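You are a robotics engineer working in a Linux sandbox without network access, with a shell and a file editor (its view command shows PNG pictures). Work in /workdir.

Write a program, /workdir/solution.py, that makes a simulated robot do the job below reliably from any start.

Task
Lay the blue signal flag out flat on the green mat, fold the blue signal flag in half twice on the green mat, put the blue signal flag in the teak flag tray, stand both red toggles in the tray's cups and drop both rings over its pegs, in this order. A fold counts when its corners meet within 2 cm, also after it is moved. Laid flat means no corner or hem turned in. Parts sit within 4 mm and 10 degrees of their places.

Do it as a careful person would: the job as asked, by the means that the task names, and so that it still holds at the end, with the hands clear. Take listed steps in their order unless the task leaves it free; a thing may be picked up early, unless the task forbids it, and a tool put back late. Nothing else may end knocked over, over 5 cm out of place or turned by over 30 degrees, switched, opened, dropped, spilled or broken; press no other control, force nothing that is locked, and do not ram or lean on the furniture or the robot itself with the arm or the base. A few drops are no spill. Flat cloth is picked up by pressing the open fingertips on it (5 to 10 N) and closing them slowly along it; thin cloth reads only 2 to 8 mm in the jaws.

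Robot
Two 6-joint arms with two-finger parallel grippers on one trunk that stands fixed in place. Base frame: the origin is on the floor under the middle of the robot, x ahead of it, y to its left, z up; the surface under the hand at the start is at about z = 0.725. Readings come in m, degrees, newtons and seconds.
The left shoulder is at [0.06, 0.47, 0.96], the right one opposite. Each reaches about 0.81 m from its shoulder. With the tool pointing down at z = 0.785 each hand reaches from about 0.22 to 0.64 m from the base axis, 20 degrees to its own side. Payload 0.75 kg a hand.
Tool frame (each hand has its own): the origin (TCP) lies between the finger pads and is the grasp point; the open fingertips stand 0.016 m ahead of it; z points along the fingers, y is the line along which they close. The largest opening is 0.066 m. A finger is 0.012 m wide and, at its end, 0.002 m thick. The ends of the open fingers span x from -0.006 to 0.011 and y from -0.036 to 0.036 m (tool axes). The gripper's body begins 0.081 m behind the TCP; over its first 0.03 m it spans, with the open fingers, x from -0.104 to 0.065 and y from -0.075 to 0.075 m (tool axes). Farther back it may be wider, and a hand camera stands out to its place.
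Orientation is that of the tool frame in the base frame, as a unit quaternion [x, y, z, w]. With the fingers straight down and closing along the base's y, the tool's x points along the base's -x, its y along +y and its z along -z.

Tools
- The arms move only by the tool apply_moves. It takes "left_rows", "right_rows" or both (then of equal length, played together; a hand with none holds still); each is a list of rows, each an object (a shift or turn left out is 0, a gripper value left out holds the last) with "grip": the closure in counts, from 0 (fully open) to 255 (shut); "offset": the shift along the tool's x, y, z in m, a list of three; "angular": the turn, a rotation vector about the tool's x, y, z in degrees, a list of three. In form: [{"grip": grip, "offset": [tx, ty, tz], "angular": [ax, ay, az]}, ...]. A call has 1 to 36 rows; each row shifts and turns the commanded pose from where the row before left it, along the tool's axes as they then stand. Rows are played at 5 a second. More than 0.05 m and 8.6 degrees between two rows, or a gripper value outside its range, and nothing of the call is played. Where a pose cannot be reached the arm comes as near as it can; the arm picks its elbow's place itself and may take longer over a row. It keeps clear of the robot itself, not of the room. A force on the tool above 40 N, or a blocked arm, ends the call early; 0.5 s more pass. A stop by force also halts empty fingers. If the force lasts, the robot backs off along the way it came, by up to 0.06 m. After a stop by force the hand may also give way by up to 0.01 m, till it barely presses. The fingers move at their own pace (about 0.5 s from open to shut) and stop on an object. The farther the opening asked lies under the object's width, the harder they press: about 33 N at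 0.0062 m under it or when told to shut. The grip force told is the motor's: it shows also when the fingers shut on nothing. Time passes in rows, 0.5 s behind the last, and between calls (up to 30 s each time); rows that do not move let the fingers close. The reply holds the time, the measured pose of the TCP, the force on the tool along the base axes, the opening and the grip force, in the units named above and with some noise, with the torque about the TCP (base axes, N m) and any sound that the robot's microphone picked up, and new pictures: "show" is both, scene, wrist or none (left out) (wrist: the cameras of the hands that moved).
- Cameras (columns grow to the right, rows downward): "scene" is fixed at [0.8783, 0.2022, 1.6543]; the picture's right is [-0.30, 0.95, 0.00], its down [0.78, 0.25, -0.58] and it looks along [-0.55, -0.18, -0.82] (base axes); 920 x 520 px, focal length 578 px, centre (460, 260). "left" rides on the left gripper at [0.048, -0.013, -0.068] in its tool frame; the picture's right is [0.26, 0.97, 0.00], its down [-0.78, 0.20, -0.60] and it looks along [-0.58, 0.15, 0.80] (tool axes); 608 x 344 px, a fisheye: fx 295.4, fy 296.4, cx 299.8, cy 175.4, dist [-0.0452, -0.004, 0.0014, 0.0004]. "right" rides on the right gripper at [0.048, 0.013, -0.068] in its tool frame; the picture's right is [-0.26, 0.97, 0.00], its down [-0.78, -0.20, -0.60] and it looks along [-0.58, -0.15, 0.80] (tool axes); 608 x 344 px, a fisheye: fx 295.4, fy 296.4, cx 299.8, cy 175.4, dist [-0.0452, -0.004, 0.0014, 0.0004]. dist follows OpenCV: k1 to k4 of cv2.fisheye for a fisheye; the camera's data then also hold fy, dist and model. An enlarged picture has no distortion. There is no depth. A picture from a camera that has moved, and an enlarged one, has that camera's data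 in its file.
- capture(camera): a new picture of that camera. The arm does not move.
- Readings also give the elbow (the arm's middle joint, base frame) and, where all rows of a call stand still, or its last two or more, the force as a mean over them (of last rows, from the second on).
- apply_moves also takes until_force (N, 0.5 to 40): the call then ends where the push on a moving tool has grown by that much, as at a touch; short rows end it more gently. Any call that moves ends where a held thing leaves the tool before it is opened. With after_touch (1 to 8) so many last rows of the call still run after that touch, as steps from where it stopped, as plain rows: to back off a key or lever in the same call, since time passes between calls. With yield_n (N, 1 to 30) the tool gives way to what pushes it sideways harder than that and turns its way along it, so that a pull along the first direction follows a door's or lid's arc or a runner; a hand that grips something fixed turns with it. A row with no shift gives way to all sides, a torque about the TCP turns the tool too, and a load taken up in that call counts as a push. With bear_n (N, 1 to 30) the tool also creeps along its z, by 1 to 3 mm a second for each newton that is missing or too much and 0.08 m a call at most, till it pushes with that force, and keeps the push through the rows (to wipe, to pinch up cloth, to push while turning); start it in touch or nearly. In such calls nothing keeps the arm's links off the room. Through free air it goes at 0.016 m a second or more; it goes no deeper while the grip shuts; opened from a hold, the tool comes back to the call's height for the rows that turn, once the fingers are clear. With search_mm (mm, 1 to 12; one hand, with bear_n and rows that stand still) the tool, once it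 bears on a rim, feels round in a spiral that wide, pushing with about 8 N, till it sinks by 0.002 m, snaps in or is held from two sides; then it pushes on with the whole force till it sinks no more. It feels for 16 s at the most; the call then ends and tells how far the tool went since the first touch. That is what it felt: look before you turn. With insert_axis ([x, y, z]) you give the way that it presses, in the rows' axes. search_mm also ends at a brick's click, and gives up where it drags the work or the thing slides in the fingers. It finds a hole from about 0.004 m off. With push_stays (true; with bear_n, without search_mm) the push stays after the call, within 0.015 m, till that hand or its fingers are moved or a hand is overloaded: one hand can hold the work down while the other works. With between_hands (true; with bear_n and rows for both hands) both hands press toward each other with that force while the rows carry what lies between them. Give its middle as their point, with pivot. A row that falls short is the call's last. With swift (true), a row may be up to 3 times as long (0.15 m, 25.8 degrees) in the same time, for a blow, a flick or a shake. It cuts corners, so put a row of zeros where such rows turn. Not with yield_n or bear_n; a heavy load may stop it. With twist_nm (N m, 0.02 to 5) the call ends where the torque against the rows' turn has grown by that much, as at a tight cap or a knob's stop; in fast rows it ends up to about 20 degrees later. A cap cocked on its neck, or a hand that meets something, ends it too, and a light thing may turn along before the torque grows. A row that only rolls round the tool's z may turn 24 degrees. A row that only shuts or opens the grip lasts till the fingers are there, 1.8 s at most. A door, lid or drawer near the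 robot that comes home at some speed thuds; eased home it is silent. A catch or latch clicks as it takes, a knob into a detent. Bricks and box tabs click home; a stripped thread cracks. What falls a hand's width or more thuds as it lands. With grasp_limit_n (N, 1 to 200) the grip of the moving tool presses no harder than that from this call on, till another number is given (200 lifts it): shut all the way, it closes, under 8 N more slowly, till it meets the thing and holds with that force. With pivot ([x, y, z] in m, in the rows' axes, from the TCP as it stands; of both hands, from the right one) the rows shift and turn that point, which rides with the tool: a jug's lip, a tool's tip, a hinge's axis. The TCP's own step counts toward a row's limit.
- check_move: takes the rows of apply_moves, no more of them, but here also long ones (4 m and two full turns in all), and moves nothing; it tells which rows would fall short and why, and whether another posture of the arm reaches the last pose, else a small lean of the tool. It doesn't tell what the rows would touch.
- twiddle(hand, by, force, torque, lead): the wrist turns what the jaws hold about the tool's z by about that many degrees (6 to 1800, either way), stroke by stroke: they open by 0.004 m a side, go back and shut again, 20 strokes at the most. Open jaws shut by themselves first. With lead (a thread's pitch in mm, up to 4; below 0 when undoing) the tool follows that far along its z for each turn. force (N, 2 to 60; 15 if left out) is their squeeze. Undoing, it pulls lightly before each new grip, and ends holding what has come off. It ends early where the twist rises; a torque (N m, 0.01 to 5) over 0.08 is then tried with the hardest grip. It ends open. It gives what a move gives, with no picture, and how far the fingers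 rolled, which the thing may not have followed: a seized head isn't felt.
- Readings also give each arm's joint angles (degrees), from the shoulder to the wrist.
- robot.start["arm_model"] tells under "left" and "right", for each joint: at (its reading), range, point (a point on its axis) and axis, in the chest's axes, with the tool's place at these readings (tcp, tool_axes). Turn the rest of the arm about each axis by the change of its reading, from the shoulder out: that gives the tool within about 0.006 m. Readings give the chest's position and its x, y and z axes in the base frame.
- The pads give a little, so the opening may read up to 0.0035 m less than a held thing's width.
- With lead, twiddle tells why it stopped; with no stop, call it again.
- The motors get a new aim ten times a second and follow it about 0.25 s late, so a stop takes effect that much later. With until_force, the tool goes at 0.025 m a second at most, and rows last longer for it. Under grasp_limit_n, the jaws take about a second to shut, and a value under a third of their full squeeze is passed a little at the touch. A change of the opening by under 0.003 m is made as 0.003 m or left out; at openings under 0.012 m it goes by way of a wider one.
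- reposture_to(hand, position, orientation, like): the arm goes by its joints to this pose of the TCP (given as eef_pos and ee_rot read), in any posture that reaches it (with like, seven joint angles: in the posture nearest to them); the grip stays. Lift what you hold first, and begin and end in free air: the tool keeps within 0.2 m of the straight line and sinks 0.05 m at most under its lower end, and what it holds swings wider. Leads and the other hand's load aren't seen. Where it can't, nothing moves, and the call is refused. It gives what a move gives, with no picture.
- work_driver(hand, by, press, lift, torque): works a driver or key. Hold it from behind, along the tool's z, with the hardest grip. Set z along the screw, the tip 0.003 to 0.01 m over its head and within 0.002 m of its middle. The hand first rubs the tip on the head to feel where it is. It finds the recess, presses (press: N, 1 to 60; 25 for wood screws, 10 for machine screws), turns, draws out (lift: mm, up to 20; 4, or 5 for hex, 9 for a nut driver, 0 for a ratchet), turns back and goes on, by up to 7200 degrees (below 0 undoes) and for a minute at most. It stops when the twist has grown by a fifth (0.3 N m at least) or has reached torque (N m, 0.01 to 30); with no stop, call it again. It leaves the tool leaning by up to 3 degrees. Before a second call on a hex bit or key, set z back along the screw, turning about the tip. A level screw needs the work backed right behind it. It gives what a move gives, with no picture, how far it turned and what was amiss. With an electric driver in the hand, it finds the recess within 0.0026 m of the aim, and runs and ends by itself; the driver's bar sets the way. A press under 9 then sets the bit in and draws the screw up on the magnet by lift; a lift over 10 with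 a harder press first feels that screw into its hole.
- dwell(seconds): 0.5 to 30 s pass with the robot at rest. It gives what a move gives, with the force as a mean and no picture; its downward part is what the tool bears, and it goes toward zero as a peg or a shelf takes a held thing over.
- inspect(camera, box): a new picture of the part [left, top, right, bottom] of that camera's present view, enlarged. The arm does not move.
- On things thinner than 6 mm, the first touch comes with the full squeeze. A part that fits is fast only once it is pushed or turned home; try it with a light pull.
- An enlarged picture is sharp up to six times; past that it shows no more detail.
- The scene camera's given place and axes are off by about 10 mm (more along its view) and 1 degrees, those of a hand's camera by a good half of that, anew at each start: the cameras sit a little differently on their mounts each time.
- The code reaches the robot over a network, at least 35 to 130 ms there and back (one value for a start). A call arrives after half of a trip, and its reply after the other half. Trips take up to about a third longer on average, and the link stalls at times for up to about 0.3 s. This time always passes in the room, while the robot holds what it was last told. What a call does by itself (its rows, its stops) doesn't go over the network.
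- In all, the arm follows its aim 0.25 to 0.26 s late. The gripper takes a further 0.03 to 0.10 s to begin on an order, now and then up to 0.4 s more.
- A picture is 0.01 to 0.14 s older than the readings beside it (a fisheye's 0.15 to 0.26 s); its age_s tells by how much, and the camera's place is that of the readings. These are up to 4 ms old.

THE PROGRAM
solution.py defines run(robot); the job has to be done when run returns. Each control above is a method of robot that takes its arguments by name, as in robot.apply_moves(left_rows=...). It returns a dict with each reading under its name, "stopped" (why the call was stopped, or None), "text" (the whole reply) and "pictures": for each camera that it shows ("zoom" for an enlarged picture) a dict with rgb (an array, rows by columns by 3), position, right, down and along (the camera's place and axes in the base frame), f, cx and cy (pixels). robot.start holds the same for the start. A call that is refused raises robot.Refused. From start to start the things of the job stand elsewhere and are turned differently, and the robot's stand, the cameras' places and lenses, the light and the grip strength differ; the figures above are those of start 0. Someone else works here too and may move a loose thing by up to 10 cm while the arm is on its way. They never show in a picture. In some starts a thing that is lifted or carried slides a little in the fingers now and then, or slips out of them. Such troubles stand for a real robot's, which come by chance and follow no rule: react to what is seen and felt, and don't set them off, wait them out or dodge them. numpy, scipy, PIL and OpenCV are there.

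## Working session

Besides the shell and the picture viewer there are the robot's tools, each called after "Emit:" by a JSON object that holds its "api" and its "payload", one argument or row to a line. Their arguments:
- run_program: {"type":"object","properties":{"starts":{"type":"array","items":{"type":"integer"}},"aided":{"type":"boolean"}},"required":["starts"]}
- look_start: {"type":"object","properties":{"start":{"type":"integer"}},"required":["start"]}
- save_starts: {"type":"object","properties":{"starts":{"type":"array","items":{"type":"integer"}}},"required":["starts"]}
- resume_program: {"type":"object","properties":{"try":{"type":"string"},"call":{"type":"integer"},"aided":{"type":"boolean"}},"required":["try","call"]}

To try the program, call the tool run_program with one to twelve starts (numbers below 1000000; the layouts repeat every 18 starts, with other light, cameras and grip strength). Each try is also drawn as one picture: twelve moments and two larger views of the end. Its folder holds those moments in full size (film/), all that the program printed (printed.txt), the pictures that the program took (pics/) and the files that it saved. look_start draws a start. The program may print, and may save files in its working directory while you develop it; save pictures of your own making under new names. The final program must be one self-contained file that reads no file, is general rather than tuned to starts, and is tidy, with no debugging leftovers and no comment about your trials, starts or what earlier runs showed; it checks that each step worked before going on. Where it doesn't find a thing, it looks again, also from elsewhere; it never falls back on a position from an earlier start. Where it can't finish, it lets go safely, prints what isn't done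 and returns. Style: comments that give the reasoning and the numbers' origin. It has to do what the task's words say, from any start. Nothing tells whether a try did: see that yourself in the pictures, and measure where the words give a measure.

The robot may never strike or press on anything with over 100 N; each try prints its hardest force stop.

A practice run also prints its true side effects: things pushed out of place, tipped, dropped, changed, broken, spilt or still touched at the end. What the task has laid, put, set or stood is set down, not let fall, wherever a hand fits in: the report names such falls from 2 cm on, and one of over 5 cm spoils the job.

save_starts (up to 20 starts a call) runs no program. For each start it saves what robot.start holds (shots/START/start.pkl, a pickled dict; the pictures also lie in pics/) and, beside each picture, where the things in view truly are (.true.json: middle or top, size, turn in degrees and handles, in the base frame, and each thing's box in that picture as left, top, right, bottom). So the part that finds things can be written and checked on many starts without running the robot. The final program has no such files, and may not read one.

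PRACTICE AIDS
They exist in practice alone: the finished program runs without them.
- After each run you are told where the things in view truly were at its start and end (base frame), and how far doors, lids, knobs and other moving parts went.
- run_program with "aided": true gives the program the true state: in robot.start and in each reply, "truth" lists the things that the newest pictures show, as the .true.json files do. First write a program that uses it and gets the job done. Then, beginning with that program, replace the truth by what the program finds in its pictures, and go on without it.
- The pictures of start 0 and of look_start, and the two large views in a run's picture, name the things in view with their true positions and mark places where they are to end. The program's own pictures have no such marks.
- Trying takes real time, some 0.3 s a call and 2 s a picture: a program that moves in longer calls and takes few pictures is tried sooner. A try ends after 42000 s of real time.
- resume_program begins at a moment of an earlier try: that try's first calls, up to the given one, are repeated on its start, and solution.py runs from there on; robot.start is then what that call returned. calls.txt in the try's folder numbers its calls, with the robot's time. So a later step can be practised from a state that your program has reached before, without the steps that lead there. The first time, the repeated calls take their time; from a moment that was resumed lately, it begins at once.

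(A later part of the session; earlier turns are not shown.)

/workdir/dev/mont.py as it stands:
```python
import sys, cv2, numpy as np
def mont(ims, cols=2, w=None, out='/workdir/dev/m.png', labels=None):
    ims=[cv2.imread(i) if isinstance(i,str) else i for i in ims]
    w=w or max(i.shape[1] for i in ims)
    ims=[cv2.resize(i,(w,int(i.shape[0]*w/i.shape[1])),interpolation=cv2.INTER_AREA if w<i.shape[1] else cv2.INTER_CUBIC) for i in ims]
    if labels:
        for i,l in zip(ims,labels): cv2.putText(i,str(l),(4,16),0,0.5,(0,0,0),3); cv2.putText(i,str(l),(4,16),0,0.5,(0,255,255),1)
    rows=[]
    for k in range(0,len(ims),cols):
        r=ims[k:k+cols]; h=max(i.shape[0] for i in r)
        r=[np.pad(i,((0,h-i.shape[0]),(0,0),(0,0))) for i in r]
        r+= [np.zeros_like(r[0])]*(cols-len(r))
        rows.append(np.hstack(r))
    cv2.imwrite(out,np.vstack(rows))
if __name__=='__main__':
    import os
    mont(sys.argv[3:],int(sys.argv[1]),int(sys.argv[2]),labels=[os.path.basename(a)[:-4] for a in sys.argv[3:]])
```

Emit:
{"api": "run_program", "payload": {
  "starts": [264,265,266,267,268,269,270,271,272,273,274,275],
  "aided": false
}}

```text
start 264: the program ran to its end; ended at 191 s after 134 calls; force stops 0; side effects: none; picture: runs/062_start264/film.png
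truly, at the start (base frame, m): blue signal flag middle [0.416, 0.12, 0.732], its own corners [[0.277, 0.241, 0.725], [0.268, -0.013, 0.736], [0.568, -0.005, 0.725], [0.572, 0.19, 0.727]], 63% lying open; green mat top [0.415, 0.105, 0.725], turned -90.0 degrees; teak flag tray inside top [0.432, -0.278, 0.731], turned -93.0 degrees; teak flag tray middle [0.407, -0.277, 0.741], turned -93.0 degrees; flag toggle middle [0.259, 0.498, 0.747], turned 37.0 degrees; halyard ring middle [0.362, 0.527, 0.728], turned -75.0 degrees; flag toggle middle [0.326, 0.372, 0.756], turned 173.0 degrees; halyard ring middle [0.32, 0.439, 0.737], turned 144.0 degrees; toggle board middle [0.35, 0.435, 0.733], turned -90.0 degrees
truly, at the end (base frame, m): blue signal flag middle [0.416, 0.073, 0.733], its own corners [[0.476, 0.143, 0.731], [0.479, 0.142, 0.726], [0.477, 0.13, 0.725], [0.47, 0.142, 0.734]], 18% lying open; green mat top [0.415, 0.105, 0.725], turned -90.0 degrees; teak flag tray inside top [0.43, -0.333, 0.731], turned -93.0 degrees; teak flag tray middle [0.405, -0.332, 0.741], turned -93.0 degrees; flag toggle middle [0.259, 0.498, 0.747], turned 37.0 degrees; halyard ring middle [0.362, 0.527, 0.728], turned -75.0 degrees; flag toggle middle [0.326, 0.372, 0.756], turned 173.0 degrees; halyard ring middle [0.32, 0.439, 0.737], turned 144.0 degrees; toggle board middle [0.35, 0.435, 0.733], turned -90.0 degrees
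Stopped: the flag's corners do not meet.
Not done: lay the flag flat and fold it twice; put the flag in the tray; stand the toggles in the cups; drop the rings over the pegs; slide the tray back to its place.

start 265: the program ran to its end; ended at 424 s after 326 calls; force stops 0; side effects: none; picture: runs/062_start265/film.png
truly, at the start (base frame, m): blue signal flag middle [0.416, -0.03, 0.732], its own corners [[0.277, 0.091, 0.725], [0.268, -0.163, 0.736], [0.568, -0.155, 0.725], [0.572, 0.04, 0.727]], 63% lying open; green mat top [0.415, -0.045, 0.725], turned -90.0 degrees; teak flag tray inside top [0.419, -0.39, 0.731], turned -94.0 degrees; teak flag tray middle [0.394, -0.389, 0.741], turned -94.0 degrees; flag toggle middle [0.373, 0.409, 0.747], turned 166.0 degrees; halyard ring middle [0.31, 0.328, 0.737], turned 171.0 degrees; flag toggle middle [0.427, 0.256, 0.756], turned -130.0 degrees; halyard ring middle [0.422, 0.305, 0.737], turned -135.0 degrees; toggle board middle [0.37, 0.27, 0.733], turned -95.0 degrees
truly, at the end (base frame, m): blue signal flag middle [0.429, -0.411, 0.739], its own corners [[0.51, -0.356, 0.738], [0.506, -0.359, 0.731], [0.502, -0.364, 0.732], [0.499, -0.357, 0.735]], 18% lying open; green mat top [0.415, -0.045, 0.725], turned -90.0 degrees; teak flag tray inside top [0.429, -0.391, 0.731], turned -94.0 degrees; teak flag tray middle [0.404, -0.39, 0.741], turned -94.0 degrees; flag toggle middle [0.291, -0.287, 0.757], turned 50.0 degrees; halyard ring middle [0.283, -0.413, 0.738], turned 35.0 degrees; flag toggle middle [0.288, -0.347, 0.757], turned 149.0 degrees; halyard ring middle [0.279, -0.472, 0.738], turned 142.0 degrees; toggle board middle [0.37, 0.27, 0.733], turned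 -95.0 degrees
All done.

start 266: the program ran to its end; ended at 185 s after 130 calls; force stops 0; side effects: none; picture: runs/062_start266/film.png
truly, at the start (base frame, m): blue signal flag middle [0.466, -0.08, 0.732], its own corners [[0.327, 0.041, 0.725], [0.318, -0.213, 0.736], [0.618, -0.205, 0.725], [0.622, -0.01, 0.727]], 63% lying open; green mat top [0.465, -0.095, 0.725], turned -90.0 degrees; teak flag tray inside top [0.493, -0.411, 0.731], turned -72.0 degrees; teak flag tray middle [0.469, -0.418, 0.741], turned -72.0 degrees; flag toggle middle [0.437, 0.36, 0.747], turned -60.0 degrees; halyard ring middle [0.351, 0.316, 0.728], turned 21.0 degrees; flag toggle middle [0.305, 0.219, 0.734], turned 82.0 degrees; halyard ring middle [0.39, 0.246, 0.741], turned 167.0 degrees; toggle board middle [0.4, 0.235, 0.733], turned -90.0 degrees
truly, at the end (base frame, m): blue signal flag middle [0.53, -0.063, 0.727], its own corners [[0.438, 0.099, 0.726], [0.459, -0.227, 0.735], [0.607, -0.228, 0.727], [0.613, 0.111, 0.735]], 43% lying open; green mat top [0.465, -0.095, 0.725], turned -90.0 degrees; teak flag tray inside top [0.497, -0.459, 0.731], turned -74.0 degrees; teak flag tray middle [0.473, -0.466, 0.741], turned -74.0 degrees; flag toggle middle [0.437, 0.36, 0.747], turned -60.0 degrees; halyard ring middle [0.351, 0.316, 0.728], turned 21.0 degrees; flag toggle middle [0.305, 0.219, 0.734], turned 82.0 degrees; halyard ring middle [0.39, 0.246, 0.741], turned 167.0 degrees; toggle board middle [0.4, 0.235, 0.733], turned -90.0 degrees
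Stopped: the flag does not lie flat.
Not done: lay the flag flat and fold it twice; put the flag in the tray; stand the toggles in the cups; drop the rings over the pegs; slide the tray back to its place.

start 267: the program ran to its end; ended at 193 s after 131 calls; force stops 0; side effects: none; picture: runs/062_start267/film.png
truly, at the start (base frame, m): blue signal flag middle [0.416, -0.03, 0.732], its own corners [[0.277, 0.091, 0.725], [0.268, -0.163, 0.736], [0.568, -0.155, 0.725], [0.572, 0.04, 0.727]], 63% lying open; green mat top [0.415, -0.045, 0.725], turned -90.0 degrees; teak flag tray inside top [0.394, -0.397, 0.731], turned -104.0 degrees; teak flag tray middle [0.37, -0.39, 0.741], turned -104.0 degrees; flag toggle middle [0.372, 0.427, 0.734], turned -155.0 degrees; halyard ring middle [0.298, 0.356, 0.734], turned -77.0 degrees; flag toggle middle [0.401, 0.374, 0.734], turned 162.0 degrees; halyard ring middle [0.425, 0.238, 0.735], turned -94.0 degrees; toggle board middle [0.35, 0.285, 0.733], turned -90.0 degrees
truly, at the end (base frame, m): blue signal flag middle [0.363, -0.02, 0.727], its own corners [[0.283, 0.144, 0.725], [0.284, -0.168, 0.734], [0.412, -0.205, 0.725], [0.447, 0.129, 0.735]], 36% lying open; green mat top [0.415, -0.045, 0.725], turned -90.0 degrees; teak flag tray inside top [0.426, -0.467, 0.731], turned -103.0 degrees; teak flag tray middle [0.401, -0.461, 0.741], turned -103.0 degrees; flag toggle middle [0.372, 0.427, 0.734], turned -155.0 degrees; halyard ring middle [0.298, 0.356, 0.734], turned -77.0 degrees; flag toggle middle [0.401, 0.374, 0.734], turned 162.0 degrees; halyard ring middle [0.425, 0.238, 0.735], turned -94.0 degrees; toggle board middle [0.35, 0.285, 0.733], turned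 -90.0 degrees
Stopped: the flag does not lie flat.
Not done: lay the flag flat and fold it twice; put the flag in the tray; stand the toggles in the cups; drop the rings over the pegs; slide the tray back to its place.

start 268: the program ran to its end; ended at 453 s after 347 calls; force stops 0; side effects: none; picture: runs/062_start268/film.png
truly, at the start (base frame, m): blue signal flag middle [0.416, 0.12, 0.732], its own corners [[0.277, 0.241, 0.725], [0.268, -0.013, 0.736], [0.568, -0.005, 0.725], [0.572, 0.19, 0.727]], 63% lying open; green mat top [0.415, 0.105, 0.725], turned -90.0 degrees; teak flag tray inside top [0.39, -0.242, 0.731], turned -84.0 degrees; teak flag tray middle [0.365, -0.245, 0.741], turned -84.0 degrees; flag toggle middle [0.323, 0.539, 0.747], turned 119.0 degrees; halyard ring middle [0.299, 0.465, 0.742], turned 133.0 degrees; flag toggle middle [0.326, 0.34, 0.734], turned 2.0 degrees; halyard ring middle [0.318, 0.403, 0.744], turned -90.0 degrees; toggle board middle [0.35, 0.435, 0.733], turned -90.0 degrees
truly, at the end (base frame, m): blue signal flag middle [0.414, -0.355, 0.739], its own corners [[0.489, -0.295, 0.731], [0.488, -0.303, 0.736], [0.486, -0.305, 0.736], [0.481, -0.306, 0.738]], 16% lying open; green mat top [0.415, 0.105, 0.725], turned -90.0 degrees; teak flag tray inside top [0.414, -0.334, 0.731], turned -84.0 degrees; teak flag tray middle [0.389, -0.336, 0.741], turned -84.0 degrees; flag toggle middle [0.259, -0.255, 0.757], turned 9.0 degrees; halyard ring middle [0.296, 0.468, 0.741], turned 133.0 degrees; flag toggle middle [0.266, -0.315, 0.757], turned 76.0 degrees; halyard ring middle [0.283, -0.44, 0.738], turned -132.0 degrees; toggle board middle [0.351, 0.438, 0.733],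 turned -91.0 degrees
Stopped: a place is out of reach.
Not done: drop the rings over the pegs; slide the tray back to its place.

start 269: the program ran to its end; ended at 414 s after 336 calls; force stops 0; side effects: none; picture: runs/062_start269/film.png
truly, at the start (base frame, m): blue signal flag middle [0.416, -0.03, 0.732], its own corners [[0.277, 0.091, 0.725], [0.268, -0.163, 0.736], [0.568, -0.155, 0.725], [0.572, 0.04, 0.727]], 63% lying open; green mat top [0.415, -0.045, 0.725], turned -90.0 degrees; teak flag tray inside top [0.426, -0.382, 0.731], turned -114.0 degrees; teak flag tray middle [0.403, -0.372, 0.741], turned -114.0 degrees; flag toggle middle [0.313, 0.401, 0.747], turned 142.0 degrees; halyard ring middle [0.371, 0.386, 0.728], turned -47.0 degrees; flag toggle middle [0.406, 0.215, 0.756], turned -60.0 degrees; halyard ring middle [0.361, 0.285, 0.737], turned -129.0 degrees; toggle board middle [0.348, 0.259, 0.733], turned -79.0 degrees
truly, at the end (base frame, m): blue signal flag middle [0.415, -0.397, 0.738], its own corners [[0.506, -0.369, 0.748], [0.504, -0.369, 0.747], [0.508, -0.354, 0.738], [0.506, -0.371, 0.748]], 18% lying open; green mat top [0.415, -0.045, 0.725], turned -90.0 degrees; teak flag tray inside top [0.429, -0.387, 0.731], turned -116.0 degrees; teak flag tray middle [0.406, -0.376, 0.741], turned -116.0 degrees; flag toggle middle [0.34, -0.239, 0.757], turned 7.0 degrees; halyard ring middle [0.284, -0.351, 0.738], turned -100.0 degrees; flag toggle middle [0.314, -0.293, 0.757], turned -152.0 degrees; halyard ring middle [0.258, -0.406, 0.738], turned 171.0 degrees; toggle board middle [0.348, 0.259, 0.733], turned -79.0 degrees
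All done.

start 270: the program ran to its end; ended at 431 s after 329 calls; force stops 0; side effects: none; picture: runs/062_start270/film.png
truly, at the start (base frame, m): blue signal flag middle [0.416, 0.02, 0.732], its own corners [[0.277, 0.141, 0.725], [0.268, -0.113, 0.736], [0.568, -0.105, 0.725], [0.572, 0.09, 0.727]], 63% lying open; green mat top [0.415, 0.005, 0.725], turned -90.0 degrees; teak flag tray inside top [0.408, -0.359, 0.731], turned -66.0 degrees; teak flag tray middle [0.385, -0.369, 0.741], turned -66.0 degrees; flag toggle middle [0.268, 0.445, 0.747], turned 27.0 degrees; halyard ring middle [0.282, 0.4, 0.735], turned -65.0 degrees; flag toggle middle [0.329, 0.341, 0.756], turned -42.0 degrees; halyard ring middle [0.374, 0.336, 0.737], turned -177.0 degrees; toggle board middle [0.314, 0.325, 0.733], turned -98.0 degrees
truly, at the end (base frame, m): blue signal flag middle [0.41, -0.374, 0.737], its own corners [[0.456, -0.29, 0.733], [0.443, -0.286, 0.742], [0.446, -0.279, 0.735], [0.458, -0.304, 0.733]], 18% lying open; green mat top [0.415, 0.005, 0.725], turned -90.0 degrees; teak flag tray inside top [0.404, -0.358, 0.731], turned -66.0 degrees; teak flag tray middle [0.381, -0.368, 0.741], turned -66.0 degrees; flag toggle middle [0.233, -0.33, 0.757], turned -79.0 degrees; halyard ring middle [0.283, -0.445, 0.738], turned -53.0 degrees; flag toggle middle [0.257, -0.384, 0.757], turned -117.0 degrees; halyard ring middle [0.307, -0.5, 0.738], turned -172.0 degrees; toggle board middle [0.32, 0.327, 0.733], turned -97.0 degrees
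All done.

start 271: the program ran to its end; ended at 491 s after 360 calls; force stops 0; side effects: none; picture: runs/062_start271/film.png
truly, at the start (base frame, m): blue signal flag middle [0.466, -0.03, 0.732], its own corners [[0.327, 0.091, 0.725], [0.318, -0.163, 0.736], [0.618, -0.155, 0.725], [0.622, 0.04, 0.727]], 63% lying open; green mat top [0.465, -0.045, 0.725], turned -90.0 degrees; teak flag tray inside top [0.512, -0.373, 0.731], turned -96.0 degrees; teak flag tray middle [0.487, -0.371, 0.741], turned -96.0 degrees; flag toggle middle [0.302, 0.32, 0.734], turned 84.0 degrees; halyard ring middle [0.382, 0.382, 0.728], turned -20.0 degrees; flag toggle middle [0.498, 0.3, 0.734], turned -92.0 degrees; halyard ring middle [0.351, 0.215, 0.737], turned 100.0 degrees; toggle board middle [0.394, 0.277, 0.733], turned -94.0 degrees
truly, at the end (base frame, m): blue signal flag middle [0.499, -0.382, 0.737], its own corners [[0.578, -0.318, 0.732], [0.563, -0.315, 0.735], [0.571, -0.313, 0.734], [0.573, -0.323, 0.737]], 20% lying open; green mat top [0.465, -0.045, 0.725], turned -90.0 degrees; teak flag tray inside top [0.514, -0.373, 0.731], turned -96.0 degrees; teak flag tray middle [0.489, -0.37, 0.741], turned -96.0 degrees; flag toggle middle [0.374, -0.323, 0.757], turned 149.0 degrees; halyard ring middle [0.367, -0.388, 0.738], turned -52.0 degrees; flag toggle middle [0.381, -0.263, 0.757], turned 79.0 degrees; halyard ring middle [0.361, -0.447, 0.738], turned 57.0 degrees; toggle board middle [0.394, 0.273, 0.733], turned -95.0 degrees
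All done.

start 272: the program ran to its end; ended at 473 s after 370 calls; force stops 0; side effects: none; picture: runs/062_start272/film.png
truly, at the start (base frame, m): blue signal flag middle [0.416, 0.07, 0.732], its own corners [[0.277, 0.191, 0.725], [0.268, -0.063, 0.736], [0.568, -0.055, 0.725], [0.572, 0.14, 0.727]], 63% lying open; green mat top [0.415, 0.055, 0.725], turned -90.0 degrees; teak flag tray inside top [0.47, -0.278, 0.731], turned -106.0 degrees; teak flag tray middle [0.446, -0.271, 0.741], turned -106.0 degrees; flag toggle middle [0.272, 0.475, 0.747], turned -56.0 degrees; halyard ring middle [0.261, 0.421, 0.728], turned -168.0 degrees; flag toggle middle [0.381, 0.326, 0.756], turned -105.0 degrees; halyard ring middle [0.289, 0.363, 0.737], turned -153.0 degrees; toggle board middle [0.35, 0.385, 0.733], turned -90.0 degrees
truly, at the end (base frame, m): blue signal flag middle [0.48, -0.28, 0.739], its own corners [[0.552, -0.248, 0.737], [0.547, -0.239, 0.734], [0.554, -0.233, 0.735], [0.548, -0.24, 0.745]], 16% lying open; green mat top [0.415, 0.055, 0.725], turned -90.0 degrees; teak flag tray inside top [0.47, -0.28, 0.731], turned -107.0 degrees; teak flag tray middle [0.446, -0.272, 0.741], turned -107.0 degrees; flag toggle middle [0.359, -0.147, 0.757], turned 160.0 degrees; halyard ring middle [0.304, -0.323, 0.738], turned 7.0 degrees; flag toggle middle [0.342, -0.205, 0.757], turned 138.0 degrees; halyard ring middle [0.322, -0.267, 0.738], turned 74.0 degrees; toggle board middle [0.35, 0.385, 0.733], turned -90.0 degrees
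All done.

start 273: the program ran to its end; ended at 475 s after 371 calls; force stops 0; side effects: none; picture: runs/062_start273/film.png
truly, at the start (base frame, m): blue signal flag middle [0.416, -0.03, 0.732], its own corners [[0.277, 0.091, 0.725], [0.268, -0.163, 0.736], [0.568, -0.155, 0.725], [0.572, 0.04, 0.727]], 63% lying open; green mat top [0.415, -0.045, 0.725], turned -90.0 degrees; teak flag tray inside top [0.394, -0.436, 0.731], turned -101.0 degrees; teak flag tray middle [0.369, -0.431, 0.741], turned -101.0 degrees; flag toggle middle [0.297, 0.31, 0.734], turned -86.0 degrees; halyard ring middle [0.353, 0.386, 0.728], turned -95.0 degrees; flag toggle middle [0.429, 0.309, 0.756], turned 125.0 degrees; halyard ring middle [0.327, 0.241, 0.737], turned 90.0 degrees; toggle board middle [0.389, 0.27, 0.733], turned -91.0 degrees
truly, at the end (base frame, m): blue signal flag middle [0.418, -0.43, 0.738], its own corners [[0.49, -0.393, 0.738], [0.482, -0.391, 0.734], [0.479, -0.389, 0.732], [0.479, -0.403, 0.732]], 15% lying open; green mat top [0.415, -0.045, 0.725], turned -90.0 degrees; teak flag tray inside top [0.406, -0.443, 0.731], turned -103.0 degrees; teak flag tray middle [0.381, -0.438, 0.741], turned -103.0 degrees; flag toggle middle [0.273, -0.377, 0.757], turned -105.0 degrees; halyard ring middle [0.259, -0.442, 0.738], turned 166.0 degrees; flag toggle middle [0.287, -0.319, 0.757], turned 9.0 degrees; halyard ring middle [0.246, -0.501, 0.738], turned -25.0 degrees; toggle board middle [0.389, 0.27, 0.733], turned -91.0 degrees
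All done.

start 274: the program ran to its end; ended at 413 s after 322 calls; force stops 0; side effects: none; picture: runs/062_start274/film.png
truly, at the start (base frame, m): blue signal flag middle [0.416, -0.03, 0.732], its own corners [[0.277, 0.091, 0.725], [0.268, -0.163, 0.736], [0.568, -0.155, 0.725], [0.572, 0.04, 0.727]], 63% lying open; green mat top [0.415, -0.045, 0.725], turned -90.0 degrees; teak flag tray inside top [0.422, -0.342, 0.731], turned -88.0 degrees; teak flag tray middle [0.397, -0.343, 0.741], turned -88.0 degrees; flag toggle middle [0.364, 0.338, 0.756], turned -177.0 degrees; halyard ring middle [0.373, 0.386, 0.728], turned -152.0 degrees; flag toggle middle [0.33, 0.276, 0.756], turned 63.0 degrees; halyard ring middle [0.31, 0.213, 0.737], turned 137.0 degrees; toggle board middle [0.345, 0.278, 0.733], turned -84.0 degrees
truly, at the end (base frame, m): blue signal flag middle [0.421, -0.366, 0.737], its own corners [[0.476, -0.284, 0.739], [0.473, -0.285, 0.735], [0.475, -0.281, 0.736], [0.465, -0.291, 0.736]], 18% lying open; green mat top [0.415, -0.045, 0.725], turned -90.0 degrees; teak flag tray inside top [0.427, -0.343, 0.731], turned -88.0 degrees; teak flag tray middle [0.402, -0.344, 0.741], turned -88.0 degrees; flag toggle middle [0.28, -0.252, 0.757], turned 85.0 degrees; halyard ring middle [0.284, -0.378, 0.738], turned 105.0 degrees; flag toggle middle [0.282, -0.313, 0.757], turned -24.0 degrees; halyard ring middle [0.286, -0.439, 0.738], turned 178.0 degrees; toggle board middle [0.345, 0.278, 0.733], turned -84.0 degrees
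All done.

start 275: the program ran to its end; ended at 407 s after 328 calls; force stops 0; side effects: none; picture: runs/062_start275/film.png
truly, at the start (base frame, m): blue signal flag middle [0.416, -0.03, 0.732], its own corners [[0.277, 0.091, 0.725], [0.268, -0.163, 0.736], [0.568, -0.155, 0.725], [0.572, 0.04, 0.727]], 63% lying open; green mat top [0.415, -0.045, 0.725], turned -90.0 degrees; teak flag tray inside top [0.41, -0.312, 0.731], turned -85.0 degrees; teak flag tray middle [0.385, -0.314, 0.741], turned -85.0 degrees; flag toggle middle [0.276, 0.396, 0.747], turned 141.0 degrees; halyard ring middle [0.334, 0.378, 0.728], turned -102.0 degrees; flag toggle middle [0.368, 0.281, 0.756], turned 175.0 degrees; halyard ring middle [0.416, 0.356, 0.734], turned -18.0 degrees; toggle board middle [0.35, 0.285, 0.733], turned -90.0 degrees
truly, at the end (base frame, m): blue signal flag middle [0.407, -0.331, 0.738], its own corners [[0.467, -0.251, 0.734], [0.468, -0.25, 0.732], [0.478, -0.258, 0.733], [0.455, -0.255, 0.745]], 18% lying open; green mat top [0.415, -0.045, 0.725], turned -90.0 degrees; teak flag tray inside top [0.415, -0.31, 0.731], turned -85.0 degrees; teak flag tray middle [0.39, -0.313, 0.741], turned -85.0 degrees; flag toggle middle [0.263, -0.228, 0.757], turned 41.0 degrees; halyard ring middle [0.277, -0.412, 0.738], turned -142.0 degrees; flag toggle middle [0.269, -0.288, 0.757], turned 88.0 degrees; halyard ring middle [0.273, -0.353, 0.738], turned -10.0 degrees; toggle board middle [0.349, 0.285, 0.733], turned -90.0 degrees
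All done.
```

```bash
cd /workdir; ls runs/062_start266; ls runs/062_start266/pics | head -100 | tr '\n' ' '; cat runs/062_start266/calls.txt | cut -c1-150 | tail -95
```

```text
calls.txt
film
film.png
pics
printed.txt
solution.py
000_left.json 000_left.png 000_right.json 000_right.png 000_scene.json 000_scene.png 001_left.json 001_left.png 001_right.json 001_right.png 002_left.json 002_left.png 002_right.json 002_right.png 003_left.json 003_left.png 003_right.json 003_right.png 005_left.json 005_left.png 005_right.json 005_right.png 006_left.json 006_left.png 006_right.json 006_right.png 008_left.json 008_left.png 008_right.json 008_right.png 009_left.json 009_left.png 009_right.json 009_right.png 012_scene.json 012_scene.png 013_scene.json 013_scene.png 014_right.json 014_right.png 021_scene.json 021_scene.png 022_right.json 022_right.png 024_scene.json 024_scene.png 025_left.json 025_left.png 025_right.json 025_right.png 038_left.json 038_left.png 038_right.json 038_right.png 055_left.json 055_left.png 055_right.json 055_right.png 072_left.json 072_left.png 072_right.json 072_right.png 086_left.json 086_left.png 086_right.json 086_right.png 101_left.json 101_left.png 101_right.json 101_right.png 114_left.json 114_left.png 114_right.json 114_right.png 126_left.json 126_left.png 126_right.json 126_right.png 139_left.json 139_left.png 139_right.json 139_right.png 36 62.5 s apply_moves
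37 63.3 s apply_moves
38 64.0 s apply_moves
39 65.2 s apply_moves
40 66.2 s apply_moves
41 67.2 s apply_moves
42 68.1 s apply_moves
43 69.5 s apply_moves
44 72.5 s apply_moves
45 76.9 s apply_moves
46 78.6 s apply_moves
47 79.6 s apply_moves
48 80.6 s apply_moves
49 81.4 s apply_moves
50 82.1 s apply_moves
51 82.9 s apply_moves
52 83.7 s apply_moves
53 84.8 s apply_moves
54 86.0 s apply_moves
55 87.0 s apply_moves
56 88.0 s apply_moves
57 88.9 s apply_moves
58 90.3 s apply_moves
59 92.3 s apply_moves
60 94.0 s apply_moves
61 94.8 s apply_moves
62 95.6 s apply_moves
63 96.4 s apply_moves
64 97.1 s apply_moves
65 98.3 s apply_moves
66 99.5 s apply_moves
67 100.7 s apply_moves
68 101.6 s apply_moves
69 102.6 s apply_moves
70 104.0 s apply_moves
71 106.0 s apply_moves
72 107.5 s apply_moves
73 108.3 s apply_moves
74 109.5 s apply_moves
75 110.2 s apply_moves
76 111.2 s apply_moves
77 112.4 s apply_moves
78 113.5 s apply_moves
79 115.6 s apply_moves
80 116.6 s apply_moves
81 117.6 s apply_moves
82 119.0 s apply_moves
83 121.0 s apply_moves
84 122.7 s apply_moves
85 123.6 s apply_moves
86 124.5 s apply_moves
87 125.2 s apply_moves
88 126.2 s apply_moves
89 127.4 s apply_moves
90 129.6 s apply_moves
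91 130.5 s apply_moves
92 131.5 s apply_moves
93 133.0 s apply_moves
94 135.0 s apply_moves
95 136.8 s apply_moves
96 137.5 s apply_moves
97 138.3 s apply_moves
98 139.1 s apply_moves
99 139.8 s apply_moves
100 141.0 s apply_moves
101 143.8 s apply_moves
102 144.8 s apply_moves
103 145.7 s apply_moves
104 147.3 s apply_moves
105 149.3 s apply_moves
106 151.3 s apply_moves
107 152.1 s apply_moves
108 153.1 s apply_moves
109 153.9 s apply_moves
110 154.8 s apply_moves
111 156.0 s apply_moves
112 158.8 s apply_moves
113 159.8 s apply_moves
114 160.8 s apply_moves
115 162.3 s apply_moves
116 164.3 s apply_moves
117 166.1 s apply_moves
118 166.8 s apply_moves
119 167.7 s apply_moves
120 168.5 s apply_moves
121 169.5 s apply_moves
122 170.7 s apply_moves
123 171.8 s apply_moves
124 173.0 s apply_moves
125 174.2 s apply_moves
126 177.4 s apply_moves
127 178.5 s apply_moves
128 179.6 s apply_moves
129 181.0 s apply_moves
130 184.6 s apply_moves
```

View /workdir/runs/062_start266/film.png

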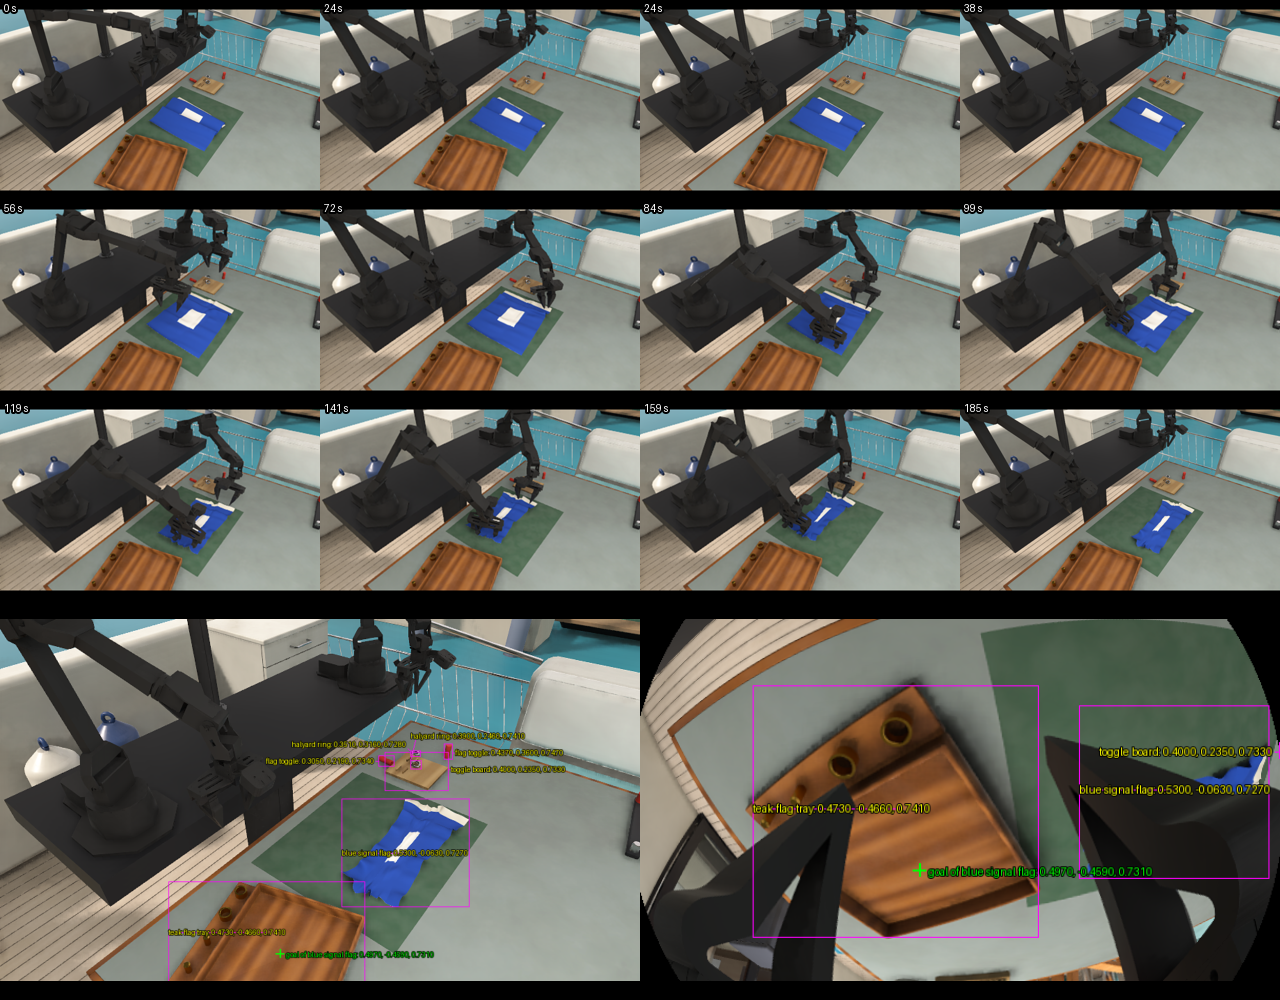

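```bash
cd /workdir; d=runs/062_start266/pics; python3 dev/mont.py 4 480 $d/025_left.png $d/025_right.png $d/038_left.png $d/038_right.png $d/055_left.png $d/055_right.png $d/072_left.png $d/072_right.png $d/086_left.png $d/086_right.png $d/101_left.png $d/101_right.png $d/114_left.png $d/114_right.png $d/126_left.png $d/126_right.png; cat $d/038_left.json; cat dev/devtools.py | head -150
```

```text
{"position": [0.4633, 0.1605, 0.9968], "right": [0.9983, 0.0585, 0.009], "down": [0.0396, -0.7736, 0.6325], "along": [0.044, -0.631, -0.7745], "f": 295.4, "cx": 299.8, "cy": 175.4, "fy": 296.4, "dist": [-0.0452, -0.004, 0.0014, 0.0004], "model": "fisheye", "age_s": 0.163}import pickle, os, time, traceback
np.set_printoptions(suppress=True,linewidth=200,precision=4)
_f=open("log.txt","w")
def log(*a):
    _f.write(" ".join(str(i) for i in a)+"\n"); _f.flush()
def thing(r,name): return [t for t in r.get('truth',[]) if t['name']==name]
def logflag(rig,tag=''):
    f=thing(rig.reply,'blue signal flag')
    if f: f=f[0]; log('   flag',tag,f['own_corners'],'open',f['lies_open'],'top',f['top_z'])
    return f
def logarm(rig,tag,goals=None):
    for a in goals or rig.arms:
        log(f"{tag:9s}{a.name[0]} t{rig.reply['t']:.1f} tip",tips_of(a.pose).round(4),'err',((tips_of(a.pose)-tips_of(goals[a]))*1000).round(1) if goals else '','F',a.force,'w',a.width,rig.reply[a.name+'_grasp_force'],rig.reply['stopped'] or '')
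def save_cal(rig,mat,name='cal.pkl'):
    pickle.dump(dict(bal=[c.balance for c in [rig.scene]+rig.arms],mat=mat.place,scene=rig.scene.mount,arms={a.name:(a.offsets,a.mount,a.command,a.grip) for a in rig.arms}),open(name,'wb'))
def load_cal(rig,name,cmd=False):
    d=pickle.load(open(name,'rb')); rig.scene.mount=d['scene']
    for c,b in zip([rig.scene]+rig.arms,d['bal']): c.balance=b
    for a in rig.arms:
        a.offsets,a.mount=d['arms'][a.name][:2]
        if cmd: a.command,a.grip=d['arms'][a.name][2:]
    return Mat(*d['mat'])

_n=[0]
def snap(rig,tag,c=(0.42,0.02),half=0.26,z=TABLE):
    P=rig.scene_view.pixels(np.array([[c[0]+a*half*0.8,c[1]+b*half,z] for a in(-1,1) for b in(-1,1)]))
    v=rig.look(rig.scene,np.r_[np.maximum(P.min(0),0),np.minimum(P.max(0),[919,519])])
    keep(v,tag); return v
def keep(v,tag):
    _n[0]+=1; cv2.imwrite(f's{_n[0]:02d}_{tag}.jpg',np.clip(v.rgb[...,::-1],0,255).astype(np.uint8))
START=int(os.getcwd().split('start')[-1].split('_')[0])
VIEWS=[]; DEV=dict(off=np.zeros(2))
def pack(v): return dict(rgb=np.clip(v.rgb,0,255).astype(np.uint8),focal=v.focal,centre=v.centre,dist=v.dist,pose=v.pose,who=v.owner.name,tool=getattr(v.owner,'pose',None),width=getattr(v.owner,'width',None))
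def mm(x): return (np.asarray(x)*1000).round().astype(int).tolist()
def truth(rig,name='blue signal flag'):
    if rig.reply.get('truth'): DEV['truth']=rig.reply['truth']
    return [t for t in DEV.get('truth',[]) if t['name']==name]
def true_corners(rig):
    f=truth(rig); return np.array(f[0]['own_corners'])+np.r_[DEV['off'],0] if f else None
def dbg(kind,*a):
    if kind=='log': return log('  ',*a)
    if kind=='reach':
        e=np.linalg.norm(tips_of(a[0].chain(a[2])[0])-tips_of(a[1]))
        if e>0.002: log('   UNREACHED',a[0].name,mm(e),mm(tips_of(a[1])),np.degrees(a[2]).round())
        return
    rig=a[0]; t=f"t{rig.reply['t']:.0f}"
    if kind=='state':
        C=true_corners(rig); s=''
        if C is not None:
            f=truth(rig)[0]; D=np.linalg.norm(C[:,None]-C,axis=2)*1000
            s=f"C {mm(C-UP*TABLE)} d03 {D[0,3]:.0f} d12 {D[1,2]:.0f} MAX {D.max():.0f} open {f['lies_open']} top {f['top_z']}".replace(', ',',')
        log(f"S {a[1]:8s}",t,*[f"{x.name[0]}{mm(tips_of(x.pose)-UP*TABLE)}w{x.width*1000:.1f}".replace(', ',',') for x in a[2]],s,(rig.reply['stopped'] or '')[:50])
    elif kind=='stroke': log('     stroke',*[f"{x.name[0]} {np.degrees(np.arcsin(x.pose[2,1])-a[2][x]):.2f} z{(tips_of(x.pose)[2]-TABLE)*1000:.1f} F{x.force[2]:.0f} w{x.width*1000:.1f} |" for x in a[1]],(rig.reply['stopped'] or '')[:50])
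    elif kind=='keep':
        truth(rig)
        for v in a[2:]: keep(v,a[1]+v.owner.name[0]); VIEWS.append((a[1],pack(v),DEV.get('truth'),DEV['off']))
    elif kind=='zoom': dbg('keep',rig,a[1],rig.look(a[2],(120,0,480,220)))
    elif kind=='wrist': dbg('keep',rig,a[1],rig.look(a[2]))
    elif kind=='corners':
        C=true_corners(rig)
        log('   V',a[1],*[None if c is None else mm((c.point-(0 if C is None else C[i]))[:2]) for i,c in enumerate(a[2])])
    elif kind=='upper':
        C=true_corners(rig); arm,c,g=a[1:]; i=0 if c.inward[1]<0 else 1
        log('   V upper',arm.name[0],None if g is None else mm(g),'' if C is None else f"true {mm([(C[3-i]-c.point)@c.along,(C[3-i]-c.point)@c.inward])} corner err {mm((c.point-C[i])[:2])}")
    elif kind=='tray':
        T=truth(rig,'teak flag tray'); log('   V tray',t,mm(a[1].place[:2]),round(a[1].yaw,1),'' if not T else f"err {mm(a[1].place[:2]-T[0]['centre'][:2]-DEV['off'])} {a[1].yaw-T[0]['yaw']-90:.1f}")
    elif kind=='arm': x=a[2]; log(f"   A {a[1]:8s}",t,x.name[0],((tips_of(x.pose)-UP*TABLE)*1000).round(1),f"w{x.width*1000:.1f}",'F',x.force,(rig.reply['stopped'] or '')[:60],*a[3:])
    elif kind=='goal': x=a[2]; log(f"   G {a[1]:8s}",t,x.name[0],'off',((tips_of(x.pose)-tips_of(a[3]))*1000).round(1),'rot',round(np.degrees(np.linalg.norm(rotvec(x.pose[:3,:3].T@a[3][:3,:3]))),1),'F',x.force,(rig.reply['stopped'] or '')[:60])
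    elif kind=='part':
        dbg('keep',rig,a[1],a[3]); p=a[2]; T=truth(rig,'flag toggle')+truth(rig,'halyard ring'); s=''
        if p and T:
            q=min(T,key=lambda q:np.linalg.norm(q['centre']-p.centre)); s=f"err {((p.centre-q['centre']-np.r_[DEV['off'],0])*1000).round(1)} {q['name'][-6:]} tilt {q['tilt']}"
        log('   P',a[1],t,*([p.NAME,mm(p.centre-TABLE*UP),f'tilt {p.tilt:.0f}'] if p else ['NONE']),s)
    elif kind in globals(): globals()[kind](*a)
def begin(robot):
    """fresh start or resumed try"""
    path=f'/workdir/dev/cal/{START}.pkl'
    if robot.start['t']>1:
        s0=pickle.load(open('/workdir/shots/0/start.pkl','rb'))
        for k in ('arm_model','chest axes','chest position'): robot.start.setdefault(k,s0[k])
        if 'scene' not in robot.start.setdefault('pictures',{}): robot.start['pictures']['scene']=robot.capture(camera='scene')['pictures']['scene']
    rig=Rig(robot)
    if os.path.exists(path) and (robot.start['t']>1 or DEV.get('cached',True)):
        mat=load_cal(rig,path)
        for x in rig.arms: x.grip=255*(1-x.width/JAW)
    else:
        mat=calibrate(rig); save_cal(rig,mat)
    import json
    T=json.load(open(f'/workdir/shots/{START%18}/pics/000_scene.true.json'))['things']
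    DEV['off']=mat.place[:2]-[t for t in T if t['name']=='green mat'][0]['top'][:2]
    return rig,mat
def guarded(f):
    def run(robot):
        try: f(robot)
        except Trouble as e: log('TROUBLE',e); print('TROUBLE',e)
        except Exception: log(traceback.format_exc()); print('CRASH')
        finally: pickle.dump(VIEWS,open('views.pkl','wb'))
    return run
def fresh(rig):
    if not rig.reply.get('truth'):
        r=rig.robot.capture(camera='scene')
        if r.get('truth'): DEV['truth']=r['truth']
    return true_corners(rig)
def aim(rig,goals): log('   aim',*[f"{a.name[0]}{((tips_of(a.pose)-tips_of(T))*1000).round(1)}" for a,T in goals.items()])
def pinched(rig):
    C=fresh(rig)
    if C is not None: log('PINCH',*[f"{a.name[0]} w{a.width*1000:.1f} d {mm([tips_of(a.pose)[0]-C[i,0], C[3-i,0]-tips_of(a.pose)[0]])}" for i,a in enumerate(rig.arms)])
def aim2(rig,arm,T):
    C=true_corners(rig); log('   aim2',arm.name[0],((tips_of(arm.pose)-tips_of(T))*1000).round(1),round(wrapped(bearing(arm.pose[:3,1])-bearing(T[:3,1])),1),*([] if C is None else ['vs truth y',mm(tips_of(arm.pose)[1]-C[:,1].mean()),'yaw',round(wrapped(bearing(arm.pose[:3,1])-bearing(C[0]+C[3]-C[1]-C[2])),1)]))
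def pairs(rig, tag):
    C=fresh(rig)
    if C is None: return
    f = truth(rig)[0]
    log(f"P {tag:7s} t{rig.reply['t']:.0f} L short/in/z", mm([C[0,0]-C[3,0], C[0,1]-C[3,1]]), mm(C[[0,3],2]-TABLE), 'R', mm([C[1,0]-C[2,0], C[2,1]-C[1,1]]), mm(C[[1,2],2]-TABLE), 'at', mm(C[0,:2]), mm(C[1,:2]), f['lies_open'], f['top_z'])
def shape(rig, tag):
    C=fresh(rig)
    if C is None: return
    f = truth(rig)[0]; D = np.linalg.norm(C[:, None] - C, axis=2) * 1000; H=np.linalg.norm((C[:, None] - C)[...,:2], axis=2) * 1000; m = C.mean(0) * [1, 1, 0] + TABLE * UP
    log(f"Q {tag:7s} t{rig.reply['t']:.0f} MAX {D.max():.0f} H {H.max():.0f} at {mm(m[:2])} {mm(C - m)} top {f['top_z']}".replace(', ', ','), *[f"w{a.width*1000:.1f}" for a in rig.arms], (rig.reply['stopped'] or '')[:60])
ORDER=[216,217,218,219,220,221,222,223,224,228,230,232]
def grip(rig,arms): log('   grip',*[f"{a.name[0]} w{a.width*1000:.1f} {rig.reply[a.name+'_grasp_force']}" for a in arms])
def tips(rig,near,W,B):
    C=true_corners(rig); T=np.array(W+B)
    if not len(T): return log('   tips NONE near',mm(near[:2]))
    m=T.mean(0) if C is None else C.mean(0)
    log('   tips W',mm([(p-m)[:2] for p in W]),'B',mm([(p-m)[:2] for p in B]),'spread',mm(np.linalg.norm(T[:,None]-T,axis=2).max()),'near off',mm((near-m)[:2]),'' if C is None else f"true {mm((C-m)[:,:2])}")
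def clamp(rig,arm,off,zero):
    C=true_corners(rig); p=tips_of(arm.pose)
    log(f"K {arm.name[0]} t{rig.reply['t']:.0f} w {arm.width*1000:.1f} off {off*1000:.1f} zero {zero*1000:.1f} at {mm(p-TABLE*UP)}",'' if C is None else f"true {(C[:,1].mean()-p[1])*1000:.1f} C {mm(C-at(p,TABLE))} top {truth(rig)[0]['top_z']}".replace(', ',','))
def calibrated(rig,mat):
    import json
    T=json.load(open(f'/workdir/shots/{START%18}/pics/000_scene.true.json'))['things']
    DEV['off']=mat.place[:2]-[t for t in T if t['name']=='green mat'][0]['top'][:2]
    save_cal(rig,mat); log('CAL',rig.reply['t'],'mat',mm(mat.place[:2]),'off',mm(DEV['off']))
def squeezing(rig,arm,opening,out,R,spot):
    C=true_corners(rig); sq=unit(-arm.side*-R[:,0]*[1,1,0]); ac=np.cross(UP,sq)
    log('   squeeze',arm.name[0],mm(opening),'out',round(bearing(out)),'sq',round(bearing(sq)),'lean',round(lean_of(R)),'' if C is None else mm(np.c_[(C-spot)@sq,(C-spot)@ac]))
```

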